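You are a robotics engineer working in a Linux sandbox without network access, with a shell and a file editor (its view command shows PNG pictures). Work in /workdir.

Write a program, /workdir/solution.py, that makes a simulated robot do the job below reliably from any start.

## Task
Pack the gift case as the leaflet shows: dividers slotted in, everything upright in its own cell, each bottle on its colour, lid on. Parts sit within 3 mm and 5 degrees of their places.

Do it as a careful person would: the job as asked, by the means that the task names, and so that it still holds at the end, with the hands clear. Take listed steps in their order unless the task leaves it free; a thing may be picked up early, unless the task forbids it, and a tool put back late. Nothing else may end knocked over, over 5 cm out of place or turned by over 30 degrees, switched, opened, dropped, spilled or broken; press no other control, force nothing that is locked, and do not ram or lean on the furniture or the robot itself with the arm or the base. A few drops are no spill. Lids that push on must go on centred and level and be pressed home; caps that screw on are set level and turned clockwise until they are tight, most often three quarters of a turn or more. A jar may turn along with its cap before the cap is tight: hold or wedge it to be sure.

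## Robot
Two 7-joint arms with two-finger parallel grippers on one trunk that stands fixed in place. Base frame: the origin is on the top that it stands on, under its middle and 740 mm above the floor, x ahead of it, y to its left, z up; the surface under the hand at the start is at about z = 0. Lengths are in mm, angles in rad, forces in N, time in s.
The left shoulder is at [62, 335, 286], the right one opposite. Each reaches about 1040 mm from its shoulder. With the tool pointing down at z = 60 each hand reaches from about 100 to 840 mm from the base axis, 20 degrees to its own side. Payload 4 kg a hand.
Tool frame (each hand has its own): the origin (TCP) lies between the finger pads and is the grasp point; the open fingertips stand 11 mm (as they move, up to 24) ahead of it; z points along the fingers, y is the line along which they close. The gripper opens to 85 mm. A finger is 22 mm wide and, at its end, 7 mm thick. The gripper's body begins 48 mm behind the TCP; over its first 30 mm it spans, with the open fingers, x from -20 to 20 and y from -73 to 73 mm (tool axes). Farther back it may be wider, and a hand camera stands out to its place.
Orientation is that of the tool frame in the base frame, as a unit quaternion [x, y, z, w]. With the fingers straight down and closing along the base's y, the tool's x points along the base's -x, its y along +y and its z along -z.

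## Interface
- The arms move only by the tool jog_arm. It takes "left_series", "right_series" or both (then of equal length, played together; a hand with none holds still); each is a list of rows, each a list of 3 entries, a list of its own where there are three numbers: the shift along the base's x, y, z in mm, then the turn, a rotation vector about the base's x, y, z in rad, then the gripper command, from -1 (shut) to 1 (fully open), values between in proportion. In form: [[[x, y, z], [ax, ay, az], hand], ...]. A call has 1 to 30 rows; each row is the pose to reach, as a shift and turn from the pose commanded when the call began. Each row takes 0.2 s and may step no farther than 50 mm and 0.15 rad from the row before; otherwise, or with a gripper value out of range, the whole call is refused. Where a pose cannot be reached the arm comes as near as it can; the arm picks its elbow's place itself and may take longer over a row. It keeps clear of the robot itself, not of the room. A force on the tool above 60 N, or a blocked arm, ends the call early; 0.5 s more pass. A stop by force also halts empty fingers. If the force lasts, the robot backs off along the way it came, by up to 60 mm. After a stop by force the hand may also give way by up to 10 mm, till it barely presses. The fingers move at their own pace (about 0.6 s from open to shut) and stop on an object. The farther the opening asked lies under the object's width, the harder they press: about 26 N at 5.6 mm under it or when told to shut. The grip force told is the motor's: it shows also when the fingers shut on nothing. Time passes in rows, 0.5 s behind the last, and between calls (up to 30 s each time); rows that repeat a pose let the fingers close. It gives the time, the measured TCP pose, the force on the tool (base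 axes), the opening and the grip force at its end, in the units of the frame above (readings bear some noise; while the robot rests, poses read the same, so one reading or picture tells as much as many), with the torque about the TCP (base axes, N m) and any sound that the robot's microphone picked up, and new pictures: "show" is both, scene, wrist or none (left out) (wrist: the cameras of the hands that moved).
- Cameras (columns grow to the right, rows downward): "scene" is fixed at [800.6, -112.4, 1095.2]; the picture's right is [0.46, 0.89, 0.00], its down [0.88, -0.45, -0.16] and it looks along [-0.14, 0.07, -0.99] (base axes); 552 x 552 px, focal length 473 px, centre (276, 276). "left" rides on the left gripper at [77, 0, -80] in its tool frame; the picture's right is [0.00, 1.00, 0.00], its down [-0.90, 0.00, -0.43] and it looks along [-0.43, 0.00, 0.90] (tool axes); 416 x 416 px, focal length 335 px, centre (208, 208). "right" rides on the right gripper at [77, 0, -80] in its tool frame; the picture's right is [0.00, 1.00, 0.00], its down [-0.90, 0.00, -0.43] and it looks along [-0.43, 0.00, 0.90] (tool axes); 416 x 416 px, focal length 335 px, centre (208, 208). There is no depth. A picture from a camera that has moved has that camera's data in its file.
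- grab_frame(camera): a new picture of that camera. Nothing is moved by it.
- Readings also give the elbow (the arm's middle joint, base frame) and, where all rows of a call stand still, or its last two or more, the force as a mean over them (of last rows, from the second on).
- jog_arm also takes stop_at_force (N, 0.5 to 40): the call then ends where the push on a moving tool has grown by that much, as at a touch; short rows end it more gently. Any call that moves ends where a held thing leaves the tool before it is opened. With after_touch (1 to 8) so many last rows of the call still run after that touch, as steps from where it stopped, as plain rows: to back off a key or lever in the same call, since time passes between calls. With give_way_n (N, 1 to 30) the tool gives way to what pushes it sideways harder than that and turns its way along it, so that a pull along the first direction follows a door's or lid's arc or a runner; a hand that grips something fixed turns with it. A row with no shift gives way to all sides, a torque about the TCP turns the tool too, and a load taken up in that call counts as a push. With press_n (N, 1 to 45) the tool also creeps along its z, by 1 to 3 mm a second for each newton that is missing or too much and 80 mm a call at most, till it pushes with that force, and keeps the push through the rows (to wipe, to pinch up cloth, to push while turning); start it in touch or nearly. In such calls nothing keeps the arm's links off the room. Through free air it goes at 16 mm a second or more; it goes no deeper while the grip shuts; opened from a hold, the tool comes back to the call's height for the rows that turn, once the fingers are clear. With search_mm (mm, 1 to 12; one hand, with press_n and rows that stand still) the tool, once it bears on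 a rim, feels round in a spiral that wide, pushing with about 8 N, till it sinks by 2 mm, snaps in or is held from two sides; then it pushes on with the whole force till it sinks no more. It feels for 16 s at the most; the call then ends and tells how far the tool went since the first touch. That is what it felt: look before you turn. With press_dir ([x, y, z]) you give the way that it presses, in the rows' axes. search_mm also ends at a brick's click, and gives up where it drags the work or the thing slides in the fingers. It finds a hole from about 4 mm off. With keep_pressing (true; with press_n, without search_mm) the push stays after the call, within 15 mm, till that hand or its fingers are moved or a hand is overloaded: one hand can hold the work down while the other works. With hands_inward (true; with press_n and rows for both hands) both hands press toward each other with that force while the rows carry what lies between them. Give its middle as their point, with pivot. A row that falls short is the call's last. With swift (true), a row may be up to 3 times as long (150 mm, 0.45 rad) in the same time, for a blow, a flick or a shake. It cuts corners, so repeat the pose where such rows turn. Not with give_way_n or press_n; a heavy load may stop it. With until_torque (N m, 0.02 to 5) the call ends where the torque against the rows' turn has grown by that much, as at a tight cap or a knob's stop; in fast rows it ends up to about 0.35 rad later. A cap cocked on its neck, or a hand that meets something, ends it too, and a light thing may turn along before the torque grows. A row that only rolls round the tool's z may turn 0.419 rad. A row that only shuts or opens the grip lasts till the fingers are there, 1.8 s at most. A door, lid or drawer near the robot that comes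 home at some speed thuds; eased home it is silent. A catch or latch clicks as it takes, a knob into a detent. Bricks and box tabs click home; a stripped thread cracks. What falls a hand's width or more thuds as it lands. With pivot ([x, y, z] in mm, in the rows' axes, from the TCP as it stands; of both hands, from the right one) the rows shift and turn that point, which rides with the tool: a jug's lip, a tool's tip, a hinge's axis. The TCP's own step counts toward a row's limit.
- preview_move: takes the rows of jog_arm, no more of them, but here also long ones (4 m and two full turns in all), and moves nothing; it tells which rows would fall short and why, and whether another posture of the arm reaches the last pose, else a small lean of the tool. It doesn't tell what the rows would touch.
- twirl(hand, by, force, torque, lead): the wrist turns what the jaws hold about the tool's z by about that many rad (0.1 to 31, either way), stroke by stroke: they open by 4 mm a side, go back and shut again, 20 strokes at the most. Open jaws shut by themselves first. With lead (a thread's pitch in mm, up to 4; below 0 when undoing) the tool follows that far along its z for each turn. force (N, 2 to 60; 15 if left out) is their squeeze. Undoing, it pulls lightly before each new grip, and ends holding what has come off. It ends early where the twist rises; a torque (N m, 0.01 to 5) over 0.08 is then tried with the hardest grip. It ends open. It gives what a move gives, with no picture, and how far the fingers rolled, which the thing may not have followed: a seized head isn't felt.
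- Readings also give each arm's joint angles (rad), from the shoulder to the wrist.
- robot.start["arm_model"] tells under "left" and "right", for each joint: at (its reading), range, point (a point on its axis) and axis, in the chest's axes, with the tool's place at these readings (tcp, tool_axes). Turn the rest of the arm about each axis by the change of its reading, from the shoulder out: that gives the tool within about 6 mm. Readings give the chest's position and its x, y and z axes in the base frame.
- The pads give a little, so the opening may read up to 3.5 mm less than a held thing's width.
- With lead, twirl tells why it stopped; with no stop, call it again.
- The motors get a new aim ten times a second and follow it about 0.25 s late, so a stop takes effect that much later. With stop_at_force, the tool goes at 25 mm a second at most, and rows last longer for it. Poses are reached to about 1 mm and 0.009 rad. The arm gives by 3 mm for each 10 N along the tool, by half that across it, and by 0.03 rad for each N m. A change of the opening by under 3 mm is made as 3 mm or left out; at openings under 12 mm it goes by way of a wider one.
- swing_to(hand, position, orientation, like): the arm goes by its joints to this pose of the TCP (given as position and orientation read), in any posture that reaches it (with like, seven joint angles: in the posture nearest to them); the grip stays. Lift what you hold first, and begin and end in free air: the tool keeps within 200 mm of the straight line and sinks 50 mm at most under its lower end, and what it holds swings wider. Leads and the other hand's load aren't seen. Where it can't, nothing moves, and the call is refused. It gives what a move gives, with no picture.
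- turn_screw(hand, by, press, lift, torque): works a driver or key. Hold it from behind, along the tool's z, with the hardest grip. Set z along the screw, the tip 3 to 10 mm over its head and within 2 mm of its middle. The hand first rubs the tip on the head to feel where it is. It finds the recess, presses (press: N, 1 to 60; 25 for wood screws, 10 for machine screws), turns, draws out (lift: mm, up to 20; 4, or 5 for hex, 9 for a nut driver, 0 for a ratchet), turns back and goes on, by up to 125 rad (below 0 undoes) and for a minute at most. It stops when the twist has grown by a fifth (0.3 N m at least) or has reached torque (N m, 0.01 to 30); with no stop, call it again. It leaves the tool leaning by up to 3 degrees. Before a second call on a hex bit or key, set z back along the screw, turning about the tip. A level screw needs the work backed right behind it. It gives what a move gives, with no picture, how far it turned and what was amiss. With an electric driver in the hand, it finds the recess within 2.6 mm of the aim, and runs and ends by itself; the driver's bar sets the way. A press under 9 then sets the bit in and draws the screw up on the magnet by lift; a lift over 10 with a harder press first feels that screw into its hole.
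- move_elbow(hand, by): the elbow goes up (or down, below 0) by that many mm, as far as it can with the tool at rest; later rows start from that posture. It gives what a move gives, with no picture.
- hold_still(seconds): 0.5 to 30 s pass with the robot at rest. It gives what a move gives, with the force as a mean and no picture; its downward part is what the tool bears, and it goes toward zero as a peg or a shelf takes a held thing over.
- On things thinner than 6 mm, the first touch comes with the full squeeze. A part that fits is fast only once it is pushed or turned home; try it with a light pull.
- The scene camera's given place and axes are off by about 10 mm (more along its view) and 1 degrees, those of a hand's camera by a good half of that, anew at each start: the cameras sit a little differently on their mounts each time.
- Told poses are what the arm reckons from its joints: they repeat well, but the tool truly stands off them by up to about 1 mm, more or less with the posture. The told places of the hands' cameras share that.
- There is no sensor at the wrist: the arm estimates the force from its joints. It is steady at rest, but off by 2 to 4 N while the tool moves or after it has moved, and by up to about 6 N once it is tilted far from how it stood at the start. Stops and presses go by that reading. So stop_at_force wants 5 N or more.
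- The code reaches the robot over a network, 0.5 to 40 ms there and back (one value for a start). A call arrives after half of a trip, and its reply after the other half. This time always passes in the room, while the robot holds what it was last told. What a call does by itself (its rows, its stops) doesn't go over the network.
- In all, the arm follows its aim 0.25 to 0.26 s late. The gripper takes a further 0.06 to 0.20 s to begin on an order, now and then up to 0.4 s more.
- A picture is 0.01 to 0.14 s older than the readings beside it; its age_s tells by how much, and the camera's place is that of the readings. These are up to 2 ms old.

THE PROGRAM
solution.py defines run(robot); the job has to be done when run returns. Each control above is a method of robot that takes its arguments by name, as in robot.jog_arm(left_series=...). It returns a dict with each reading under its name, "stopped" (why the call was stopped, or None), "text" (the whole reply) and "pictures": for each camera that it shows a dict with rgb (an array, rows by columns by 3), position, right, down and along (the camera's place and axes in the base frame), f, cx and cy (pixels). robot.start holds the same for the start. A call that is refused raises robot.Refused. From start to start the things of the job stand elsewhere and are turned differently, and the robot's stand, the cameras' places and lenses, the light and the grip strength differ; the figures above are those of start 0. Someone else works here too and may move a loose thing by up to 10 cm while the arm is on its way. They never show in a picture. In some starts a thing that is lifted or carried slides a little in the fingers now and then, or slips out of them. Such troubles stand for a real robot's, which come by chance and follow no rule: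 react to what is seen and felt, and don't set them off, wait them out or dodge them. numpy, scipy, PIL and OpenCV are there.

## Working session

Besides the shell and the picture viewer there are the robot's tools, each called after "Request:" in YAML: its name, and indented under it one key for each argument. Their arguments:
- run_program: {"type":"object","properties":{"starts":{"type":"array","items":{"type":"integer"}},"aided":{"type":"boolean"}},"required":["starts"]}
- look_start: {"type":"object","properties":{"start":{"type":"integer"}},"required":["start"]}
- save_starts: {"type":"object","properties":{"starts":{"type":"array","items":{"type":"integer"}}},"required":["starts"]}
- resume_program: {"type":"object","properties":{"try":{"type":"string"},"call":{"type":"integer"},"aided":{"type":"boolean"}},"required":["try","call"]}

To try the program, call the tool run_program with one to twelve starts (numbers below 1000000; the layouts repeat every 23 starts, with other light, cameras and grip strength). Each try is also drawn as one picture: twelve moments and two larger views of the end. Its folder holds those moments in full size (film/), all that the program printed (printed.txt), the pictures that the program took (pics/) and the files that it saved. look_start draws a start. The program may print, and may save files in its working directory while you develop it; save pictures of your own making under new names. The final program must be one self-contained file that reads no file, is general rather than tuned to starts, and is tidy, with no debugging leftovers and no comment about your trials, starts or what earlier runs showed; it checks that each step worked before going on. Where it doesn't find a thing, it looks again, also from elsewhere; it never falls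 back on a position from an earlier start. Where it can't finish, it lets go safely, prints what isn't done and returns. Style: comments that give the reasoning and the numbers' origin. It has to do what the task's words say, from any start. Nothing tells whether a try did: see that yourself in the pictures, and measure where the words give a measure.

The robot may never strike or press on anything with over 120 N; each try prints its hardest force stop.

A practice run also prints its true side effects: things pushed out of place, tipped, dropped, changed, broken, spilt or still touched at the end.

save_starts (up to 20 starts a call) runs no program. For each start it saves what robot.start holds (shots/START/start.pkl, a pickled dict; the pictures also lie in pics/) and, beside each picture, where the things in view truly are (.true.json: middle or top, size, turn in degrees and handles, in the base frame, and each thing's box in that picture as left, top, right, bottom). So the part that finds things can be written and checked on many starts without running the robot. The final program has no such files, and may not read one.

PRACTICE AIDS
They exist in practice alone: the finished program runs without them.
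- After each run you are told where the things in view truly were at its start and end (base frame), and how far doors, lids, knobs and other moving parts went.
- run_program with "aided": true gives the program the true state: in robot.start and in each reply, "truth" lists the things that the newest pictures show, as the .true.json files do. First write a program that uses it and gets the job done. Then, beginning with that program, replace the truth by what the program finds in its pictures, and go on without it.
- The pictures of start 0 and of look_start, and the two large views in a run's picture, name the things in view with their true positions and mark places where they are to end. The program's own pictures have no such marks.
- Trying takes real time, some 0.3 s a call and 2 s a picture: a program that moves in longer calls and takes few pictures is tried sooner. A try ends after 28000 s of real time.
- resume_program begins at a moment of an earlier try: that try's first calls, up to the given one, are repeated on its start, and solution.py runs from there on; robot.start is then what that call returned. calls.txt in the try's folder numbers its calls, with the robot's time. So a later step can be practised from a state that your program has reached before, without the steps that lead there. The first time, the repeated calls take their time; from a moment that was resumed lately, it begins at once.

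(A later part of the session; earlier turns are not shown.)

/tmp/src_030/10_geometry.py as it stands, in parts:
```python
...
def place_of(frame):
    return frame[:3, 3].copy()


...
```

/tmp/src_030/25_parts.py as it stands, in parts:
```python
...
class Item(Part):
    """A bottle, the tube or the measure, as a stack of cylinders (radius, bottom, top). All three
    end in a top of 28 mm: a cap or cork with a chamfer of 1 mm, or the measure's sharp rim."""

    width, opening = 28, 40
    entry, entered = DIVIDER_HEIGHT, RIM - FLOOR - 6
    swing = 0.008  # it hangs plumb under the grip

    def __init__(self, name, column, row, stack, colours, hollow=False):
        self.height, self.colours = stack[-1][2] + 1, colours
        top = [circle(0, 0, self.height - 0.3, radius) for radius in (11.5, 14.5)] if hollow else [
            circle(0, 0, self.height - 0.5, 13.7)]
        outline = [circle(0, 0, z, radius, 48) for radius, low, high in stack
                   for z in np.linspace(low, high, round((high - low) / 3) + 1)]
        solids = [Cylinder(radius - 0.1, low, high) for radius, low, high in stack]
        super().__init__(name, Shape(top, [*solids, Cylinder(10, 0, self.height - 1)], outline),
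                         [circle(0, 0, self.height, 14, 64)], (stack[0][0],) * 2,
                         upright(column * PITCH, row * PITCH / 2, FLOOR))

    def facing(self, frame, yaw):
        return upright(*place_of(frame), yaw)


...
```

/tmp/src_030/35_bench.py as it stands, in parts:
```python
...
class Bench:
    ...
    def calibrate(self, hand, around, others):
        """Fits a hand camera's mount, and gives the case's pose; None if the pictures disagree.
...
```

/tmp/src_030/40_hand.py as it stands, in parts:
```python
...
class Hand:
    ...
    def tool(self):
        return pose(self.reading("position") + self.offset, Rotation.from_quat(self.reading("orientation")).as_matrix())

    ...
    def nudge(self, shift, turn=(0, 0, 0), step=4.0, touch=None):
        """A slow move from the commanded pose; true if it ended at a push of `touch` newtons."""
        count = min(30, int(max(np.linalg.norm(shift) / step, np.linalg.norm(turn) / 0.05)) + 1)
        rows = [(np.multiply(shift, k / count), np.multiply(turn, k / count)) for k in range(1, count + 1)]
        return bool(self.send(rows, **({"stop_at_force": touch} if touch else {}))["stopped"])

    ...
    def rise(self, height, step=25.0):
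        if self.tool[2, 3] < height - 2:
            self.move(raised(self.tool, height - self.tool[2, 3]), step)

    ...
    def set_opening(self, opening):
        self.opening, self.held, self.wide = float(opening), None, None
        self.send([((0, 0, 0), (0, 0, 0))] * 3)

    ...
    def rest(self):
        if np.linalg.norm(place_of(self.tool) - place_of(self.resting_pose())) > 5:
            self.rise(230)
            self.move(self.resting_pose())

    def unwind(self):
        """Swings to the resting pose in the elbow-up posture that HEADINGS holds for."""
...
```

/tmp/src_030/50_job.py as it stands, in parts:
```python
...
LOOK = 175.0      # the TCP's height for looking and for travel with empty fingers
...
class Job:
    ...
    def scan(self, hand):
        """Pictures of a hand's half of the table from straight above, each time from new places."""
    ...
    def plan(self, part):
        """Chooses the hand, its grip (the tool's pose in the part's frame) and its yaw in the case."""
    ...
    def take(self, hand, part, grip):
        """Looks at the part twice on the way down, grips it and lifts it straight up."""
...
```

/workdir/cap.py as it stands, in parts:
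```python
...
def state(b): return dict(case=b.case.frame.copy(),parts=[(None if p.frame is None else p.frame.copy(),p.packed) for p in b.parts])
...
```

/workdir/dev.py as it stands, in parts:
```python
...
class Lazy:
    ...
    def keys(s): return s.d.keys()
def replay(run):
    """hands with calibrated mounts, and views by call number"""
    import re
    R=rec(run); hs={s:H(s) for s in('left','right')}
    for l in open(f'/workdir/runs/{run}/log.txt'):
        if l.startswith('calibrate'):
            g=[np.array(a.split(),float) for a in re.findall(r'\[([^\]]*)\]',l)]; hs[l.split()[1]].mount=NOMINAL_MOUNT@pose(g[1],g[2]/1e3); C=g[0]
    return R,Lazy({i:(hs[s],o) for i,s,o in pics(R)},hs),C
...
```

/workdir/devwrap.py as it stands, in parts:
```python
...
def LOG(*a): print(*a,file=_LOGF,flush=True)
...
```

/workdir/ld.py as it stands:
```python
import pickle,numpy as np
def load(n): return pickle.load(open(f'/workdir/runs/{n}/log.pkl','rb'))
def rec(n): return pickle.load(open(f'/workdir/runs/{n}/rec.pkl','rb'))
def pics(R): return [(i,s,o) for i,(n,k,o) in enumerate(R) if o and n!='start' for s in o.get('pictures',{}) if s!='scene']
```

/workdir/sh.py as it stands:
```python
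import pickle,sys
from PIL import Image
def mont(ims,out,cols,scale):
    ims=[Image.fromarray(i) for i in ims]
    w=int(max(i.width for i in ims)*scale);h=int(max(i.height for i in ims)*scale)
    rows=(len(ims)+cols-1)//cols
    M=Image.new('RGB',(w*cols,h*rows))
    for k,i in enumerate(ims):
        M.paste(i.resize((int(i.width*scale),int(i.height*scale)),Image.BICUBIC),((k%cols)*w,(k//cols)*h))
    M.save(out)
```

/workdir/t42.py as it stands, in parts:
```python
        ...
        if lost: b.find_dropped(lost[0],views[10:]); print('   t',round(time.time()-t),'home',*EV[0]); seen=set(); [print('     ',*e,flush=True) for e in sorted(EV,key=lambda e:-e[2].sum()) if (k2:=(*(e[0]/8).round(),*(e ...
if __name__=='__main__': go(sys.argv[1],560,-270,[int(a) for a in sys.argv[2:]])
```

View /workdir/v/a.png

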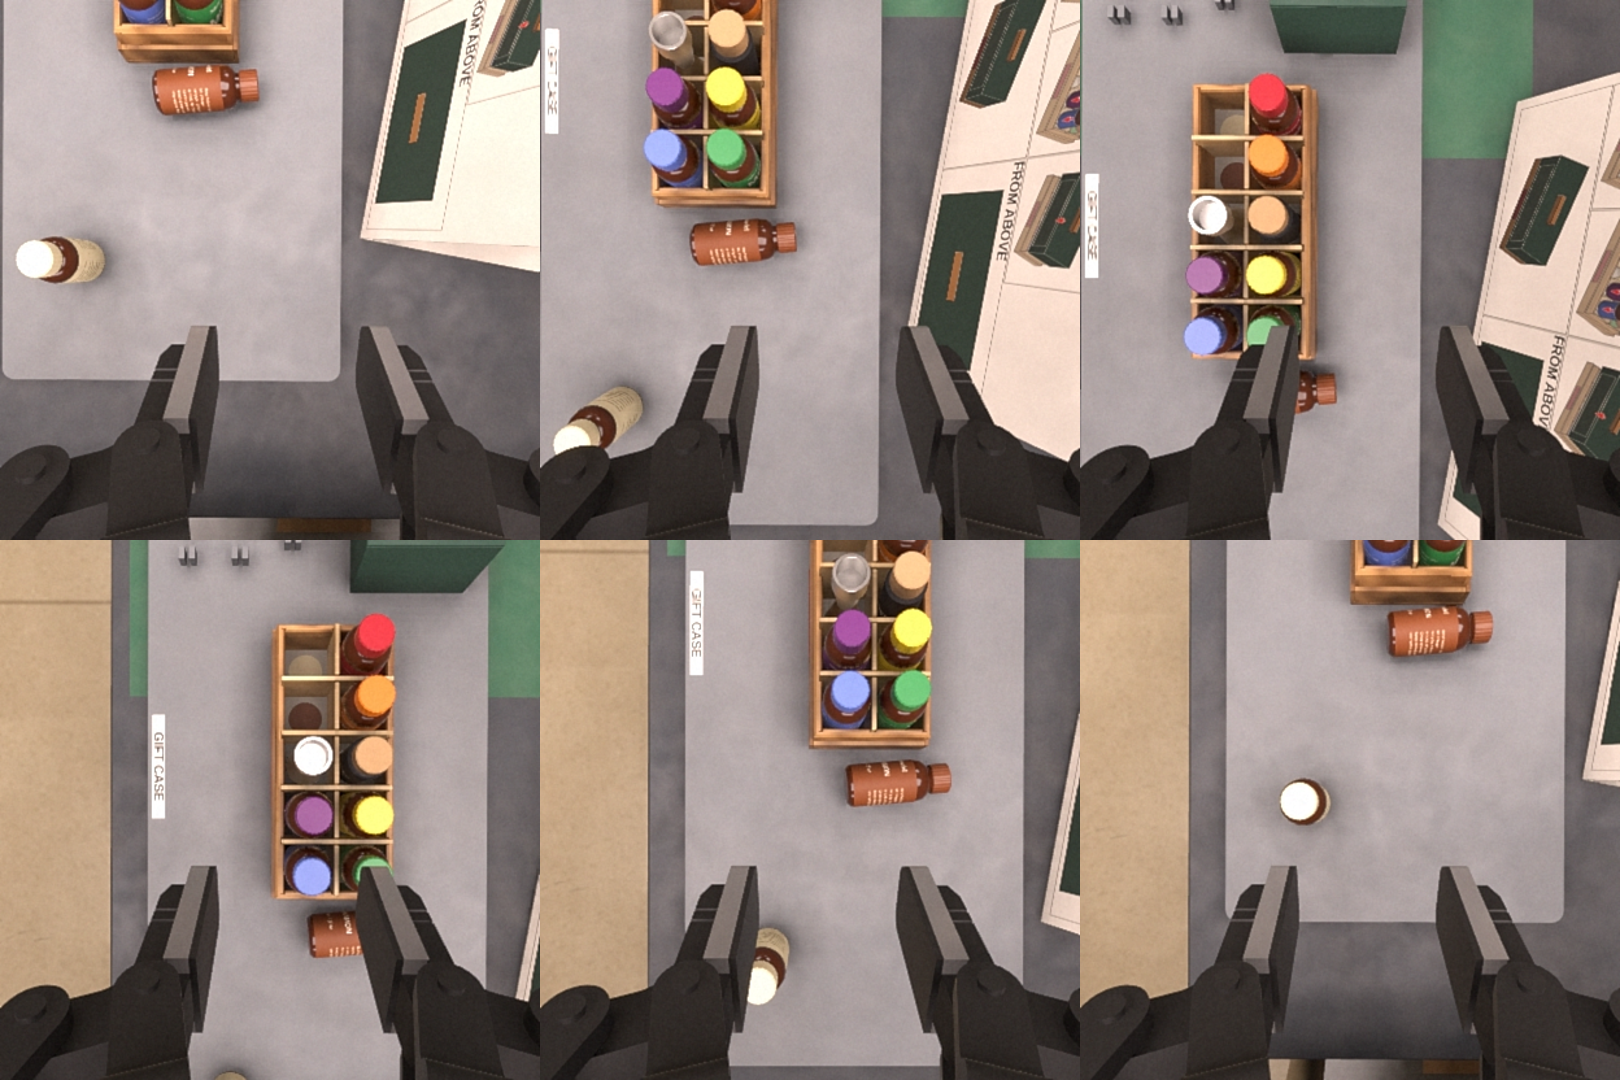

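```bash
cd /workdir && cat > e11.py <<'EOF'

def dump(j,name):
    b=j.bench
    _pk.dump(dict(hands=[(h.mount,h.offset,h.opening) for h in j.hands],case=b.case.frame,
        parts=[(p.frame,p.home,p.packed) for p in b.parts]),open(name,'wb'))
def run(robot):
    j=Job(robot); b=j.bench; rng=np.random.default_rng()
    for hand in j.hands: hand.unwind(); hand.set_opening(85)
    j.calibrate()
    for p in b.parts:
        if isinstance(p,Item): p.home=p.frame
    items=b.parts[5:7]+list(rng.choice(b.parts[7:15],3,replace=False))
    for p in items:
        try:
            hand,grip,yaw=j.plan(p); j.take(hand,p,grip)
            s=rng.choice((-1,1)) 
            if p.frame[0,3]>600: s=np.sign(-hand.tool[0,0])*-1
            hand.nudge((0,0,-100),step=20)
            hand.nudge((0,0,-12),s*0.6*hand.tool[:3,1],step=10)
            hand.set_opening(60); hand.rise(LOOK)
        except Trouble as t: print('T',t); hand.set_opening(60); hand.rise(LOOK)
        LOG('DROP',p.name,place_of(p.frame))
    for h in j.hands: h.rest()
    dump(j,'state.pkl'); LOG('STATE')
    j.scan(j.left); j.scan(j.right); robot.grab_frame(camera='scene')
EOF
sed -i 's/    swing = 0.008  # it hangs plumb under the grip/&\n    squeeze = width - 2.5/' src/25_parts.py; python mk.py e11.py devwrap.py
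```

```text
(no output)
```

Request:
run_program:
  starts: [1,3,8,17]

```text
start 1: the program ran to its end; ended at 324 s after 176 calls; force stops 0; side effects: none; picture: runs/033_start1/film.png
truly, at the start (base frame, mm): long divider middle [560.0, -270.0, 36.0], turned 90.0 degrees; short divider middle [660.0, -335.0, 36.0], turned 90.0 degrees; short divider middle [660.0, -205.0, 36.0], turned 90.0 degrees; short divider middle [610.0, -335.0, 36.0], turned 90.0 degrees; short divider middle [610.0, -205.0, 36.0], turned 90.0 degrees; cherry gift bottle middle [578.0, 276.0, 55.0], turned -100.0 degrees; ginger gift bottle middle [658.0, 118.0, 55.0], turned 145.0 degrees; lemon gift bottle middle [393.0, 270.0, 55.0], turned 61.0 degrees; mint gift bottle middle [696.0, 399.0, 55.0], turned 148.0 degrees; vanilla gift bottle middle [486.0, 341.0, 55.0], turned -103.0 degrees; cinnamon gift bottle middle [417.0, -23.0, 55.0], turned 14.0 degrees; elderberry gift bottle middle [697.0, 276.0, 55.0], turned 19.0 degrees; lavender gift bottle middle [396.0, 137.0, 55.0], turned -64.0 degrees; recipe tube middle [598.0, 408.0, 53.0], turned 174.0 degrees; bar measure middle [586.0, 338.0, 51.0], turned 152.0 degrees; gift case lid middle [450.0, -270.0, 56.0], turned 90.0 degrees
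truly, at the end (base frame, mm): long divider middle [560.0, -270.0, 36.0], turned 90.0 degrees; short divider middle [660.0, -335.0, 36.0], turned 90.0 degrees; short divider middle [660.0, -205.0, 36.0], turned 90.0 degrees; short divider middle [610.0, -335.0, 36.0], turned 90.0 degrees; short divider middle [610.0, -205.0, 36.0], turned 90.0 degrees; cherry gift bottle middle [533.0, 280.0, 28.0], turned -173.0 degrees; ginger gift bottle middle [649.0, 116.0, 28.0], turned 104.0 degrees; lemon gift bottle middle [393.0, 270.0, 55.0], turned 61.0 degrees; mint gift bottle middle [696.0, 399.0, 55.0], turned 148.0 degrees; vanilla gift bottle middle [490.0, 349.0, 28.0], turned 178.0 degrees; cinnamon gift bottle middle [417.0, -23.0, 55.0], turned 14.0 degrees; elderberry gift bottle middle [697.0, 276.0, 55.0], turned 19.0 degrees; lavender gift bottle middle [396.0, 137.0, 55.0], turned -64.0 degrees; recipe tube middle [598.0, 420.0, 25.0], turned 180.0 degrees; bar measure middle [618.0, 338.0, 24.0], turned -16.0 degrees; gift case lid middle [450.0, -270.0, 56.0], turned 90.0 degrees

start 3: the program ran to its end; ended at 310 s after 172 calls; force stops 0; side effects: none; picture: runs/033_start3/film.png
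truly, at the start (base frame, mm): long divider middle [560.0, -270.0, 36.0], turned 90.0 degrees; short divider middle [660.0, -335.0, 36.0], turned 90.0 degrees; short divider middle [660.0, -205.0, 36.0], turned 90.0 degrees; short divider middle [610.0, -335.0, 36.0], turned 90.0 degrees; short divider middle [610.0, -205.0, 36.0], turned 90.0 degrees; cherry gift bottle middle [698.0, 293.0, 55.0], turned 174.0 degrees; ginger gift bottle middle [386.0, 97.0, 55.0], turned 57.0 degrees; lemon gift bottle middle [384.0, 299.0, 55.0], turned -67.0 degrees; mint gift bottle middle [461.0, 444.0, 55.0], turned -58.0 degrees; vanilla gift bottle middle [553.0, 374.0, 55.0], turned 85.0 degrees; cinnamon gift bottle middle [517.0, 183.0, 55.0], turned -126.0 degrees; elderberry gift bottle middle [610.0, 266.0, 55.0], turned 67.0 degrees; lavender gift bottle middle [412.0, -7.0, 55.0], turned 132.0 degrees; recipe tube middle [615.0, 409.0, 53.0], turned 20.0 degrees; bar measure middle [481.0, 338.0, 51.0], turned 147.0 degrees; gift case lid middle [450.0, -270.0, 56.0], turned 90.0 degrees
truly, at the end (base frame, mm): long divider middle [560.0, -270.0, 36.0], turned 90.0 degrees; short divider middle [660.0, -335.0, 36.0], turned 90.0 degrees; short divider middle [660.0, -205.0, 36.0], turned 90.0 degrees; short divider middle [610.0, -335.0, 36.0], turned 90.0 degrees; short divider middle [610.0, -205.0, 36.0], turned 90.0 degrees; cherry gift bottle middle [698.0, 293.0, 55.0], turned 174.0 degrees; ginger gift bottle middle [386.0, 97.0, 55.0], turned 57.0 degrees; lemon gift bottle middle [384.0, 299.0, 55.0], turned -67.0 degrees; mint gift bottle middle [461.0, 444.0, 55.0], turned -58.0 degrees; vanilla gift bottle middle [553.0, 374.0, 55.0], turned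 85.0 degrees; cinnamon gift bottle middle [494.0, 186.0, 38.0], turned -49.0 degrees; elderberry gift bottle middle [609.0, 264.0, 55.0], turned 64.0 degrees; lavender gift bottle middle [418.0, 2.0, 28.0], turned 137.0 degrees; recipe tube middle [617.0, 419.0, 25.0], turned 10.0 degrees; bar measure middle [486.0, 348.0, 24.0], turned 137.0 degrees; gift case lid middle [450.0, -270.0, 56.0], turned 90.0 degrees
T it slipped out of the fingers

start 8: the program ran to its end; ended at 323 s after 177 calls; force stops 0; side effects: none; picture: runs/033_start8/film.png
truly, at the start (base frame, mm): long divider middle [560.0, -270.0, 36.0], turned 90.0 degrees; short divider middle [660.0, -335.0, 36.0], turned 90.0 degrees; short divider middle [660.0, -205.0, 36.0], turned 90.0 degrees; short divider middle [610.0, -335.0, 36.0], turned 90.0 degrees; short divider middle [610.0, -205.0, 36.0], turned 90.0 degrees; cherry gift bottle middle [587.0, 272.0, 55.0], turned -168.0 degrees; ginger gift bottle middle [664.0, -4.0, 55.0], turned -35.0 degrees; lemon gift bottle middle [460.0, 406.0, 55.0], turned -100.0 degrees; mint gift bottle middle [607.0, 414.0, 55.0], turned -58.0 degrees; vanilla gift bottle middle [529.0, 353.0, 55.0], turned 161.0 degrees; cinnamon gift bottle middle [387.0, -7.0, 55.0], turned 108.0 degrees; elderberry gift bottle middle [695.0, 384.0, 55.0], turned -5.0 degrees; lavender gift bottle middle [606.0, 210.0, 55.0], turned -62.0 degrees; recipe tube middle [529.0, 443.0, 53.0], turned 84.0 degrees; bar measure middle [592.0, 349.0, 51.0], turned -81.0 degrees; gift case lid middle [480.0, -254.0, 56.0], turned -84.0 degrees
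truly, at the end (base frame, mm): long divider middle [560.0, -270.0, 36.0], turned 90.0 degrees; short divider middle [660.0, -335.0, 36.0], turned 90.0 degrees; short divider middle [660.0, -205.0, 36.0], turned 90.0 degrees; short divider middle [610.0, -335.0, 36.0], turned 90.0 degrees; short divider middle [610.0, -205.0, 36.0], turned 90.0 degrees; cherry gift bottle middle [587.0, 272.0, 55.0], turned -168.0 degrees; ginger gift bottle middle [662.0, -17.0, 28.0], turned -39.0 degrees; lemon gift bottle middle [463.0, 417.0, 28.0], turned 178.0 degrees; mint gift bottle middle [607.0, 415.0, 55.0], turned -58.0 degrees; vanilla gift bottle middle [529.0, 353.0, 55.0], turned 161.0 degrees; cinnamon gift bottle middle [387.0, -7.0, 55.0], turned 108.0 degrees; elderberry gift bottle middle [695.0, 384.0, 55.0], turned -5.0 degrees; lavender gift bottle middle [597.0, 201.0, 28.0], turned -33.0 degrees; recipe tube middle [531.0, 434.0, 25.0], turned 5.0 degrees; bar measure middle [588.0, 339.0, 24.0], turned -46.0 degrees; gift case lid middle [480.0, -254.0, 56.0], turned -84.0 degrees

start 17: the program ran to its end; ended at 322 s after 175 calls; force stops 0; side effects: none; picture: runs/033_start17/film.png
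truly, at the start (base frame, mm): long divider middle [560.0, -370.0, 36.0], turned 90.0 degrees; short divider middle [660.0, -435.0, 36.0], turned 90.0 degrees; short divider middle [660.0, -305.0, 36.0], turned 90.0 degrees; short divider middle [610.0, -435.0, 36.0], turned 90.0 degrees; short divider middle [610.0, -305.0, 36.0], turned 90.0 degrees; cherry gift bottle middle [498.0, 174.0, 55.0], turned 16.0 degrees; ginger gift bottle middle [639.0, -108.0, 55.0], turned -33.0 degrees; lemon gift bottle middle [389.0, 226.0, 55.0], turned 174.0 degrees; mint gift bottle middle [466.0, 339.0, 55.0], turned -45.0 degrees; vanilla gift bottle middle [669.0, 286.0, 55.0], turned 39.0 degrees; cinnamon gift bottle middle [678.0, -12.0, 55.0], turned 25.0 degrees; elderberry gift bottle middle [670.0, 179.0, 55.0], turned 100.0 degrees; lavender gift bottle middle [413.0, 59.0, 55.0], turned -83.0 degrees; recipe tube middle [578.0, 331.0, 53.0], turned 146.0 degrees; bar measure middle [605.0, 242.0, 51.0], turned 100.0 degrees; gift case lid middle [450.0, -370.0, 56.0], turned 90.0 degrees
truly, at the end (base frame, mm): long divider middle [560.0, -370.0, 36.0], turned 90.0 degrees; short divider middle [660.0, -435.0, 36.0], turned 90.0 degrees; short divider middle [660.0, -305.0, 36.0], turned 90.0 degrees; short divider middle [610.0, -435.0, 36.0], turned 90.0 degrees; short divider middle [610.0, -305.0, 36.0], turned 90.0 degrees; cherry gift bottle middle [497.0, 177.0, 55.0], turned 15.0 degrees; ginger gift bottle middle [639.0, -108.0, 55.0], turned -33.0 degrees; lemon gift bottle middle [397.0, 215.0, 28.0], turned -174.0 degrees; mint gift bottle middle [466.0, 339.0, 55.0], turned -45.0 degrees; vanilla gift bottle middle [667.0, 295.0, 28.0],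 turned 1.0 degrees; cinnamon gift bottle middle [678.0, -12.0, 55.0], turned 25.0 degrees; elderberry gift bottle middle [670.0, 179.0, 55.0], turned 100.0 degrees; lavender gift bottle middle [413.0, 59.0, 55.0], turned -83.0 degrees; recipe tube middle [572.0, 338.0, 25.0], turned -162.0 degrees; bar measure middle [602.0, 233.0, 24.0], turned 152.0 degrees; gift case lid middle [450.0, -370.0, 56.0], turned 90.0 degrees
T it slipped out of the fingers
```

```bash
cd /workdir
cat > t50.py <<'EOF'
from dev import *
import re
def scene(run):
    R,Vw,C=replay(run); st=pickle.load(open(f'runs/{run}/state.pkl','rb'))
    for h,(m,o,_) in zip(Vw.hands.values(),st['hands']): h.mount,h.offset=m,o
    b=Bench(); b.case.frame=st['case']
    for p,(f,h,k) in zip(b.parts,st['parts']): p.frame,p.home,p.packed=f,h,k
    return b,[Vw[i] for i in sorted(Vw.keys())[-20:]]
if __name__=='__main__':
    ims=[]
    for run in('033_start1','033_start3','033_start8','033_start17'):
        b,V=scene(run); ims+=[V[7].rgb.astype(np.uint8),V[8].rgb.astype(np.uint8)][:2 if run[-2:] in('t1','t3') else 1]
    mont(ims,'v/a.png',3,1.4)
EOF
python t50.py; grep -n -B3 -A2 "left the tool" runs/033_start3/log.txt runs/033_start17/log.txt | cut -c1-200
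```

```text
runs/033_start3/log.txt-155-     settle [-0.15  0.42  0.  ] [0.   0.   3.97]
runs/033_start3/log.txt-156-  #111 jog l 229.1 7 [610.2, 266.5, 108.0] F [0.2, -2.0, 2.1] w 40.0 {'stop_at_force': 6} 
runs/033_start3/log.txt-157-  #112 jog l 230.8 3 [610.1, 266.4, 107.8] F [0.8, -1.7, 1.9] w 27.2  
runs/033_start3/log.txt:158:  #113 jog l 232.5 8 [610.0, 266.4, 214.2] F [0.7, -1.8, -1.8] w 25.6  stopped in row 7 (left hand): the held thing left the tool; the commanded pose is now the 
runs/033_start3/log.txt-159-  #114 jog l 234.0 3 [610.1, 266.3, 214.1] F [0.6, -1.1, -1.7] w 60.8  
runs/033_start3/log.txt-160-DROP purple bottle [610.24 265.81   8.  ]
--
runs/033_start17/log.txt-157-     settle [-0.61 -0.29  0.  ] [0.   0.   2.71]
runs/033_start17/log.txt-158-  #113 jog r 235.5 7 [498.0, 173.2, 108.0] F [-0.2, -0.6, 0.5] w 39.6 {'stop_at_force': 6} 
runs/033_start17/log.txt-159-  #114 jog r 236.8 3 [498.3, 173.2, 108.4] F [0.3, -1.9, 0.7] w 26.8  
runs/033_start17/log.txt:160:  #115 jog r 238.6 8 [497.9, 173.7, 219.8] F [0.6, 1.0, 0.7] w 25.6  stopped in row 7 (right hand): the held thing left the tool; the commanded pose is now the
runs/033_start17/log.txt-161-  #116 jog r 239.8 3 [497.9, 173.7, 219.8] F [-0.3, 0.5, 0.8] w 60.8  
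runs/033_start17/log.txt-162-DROP red bottle [498.66 173.78   8.  ]
```

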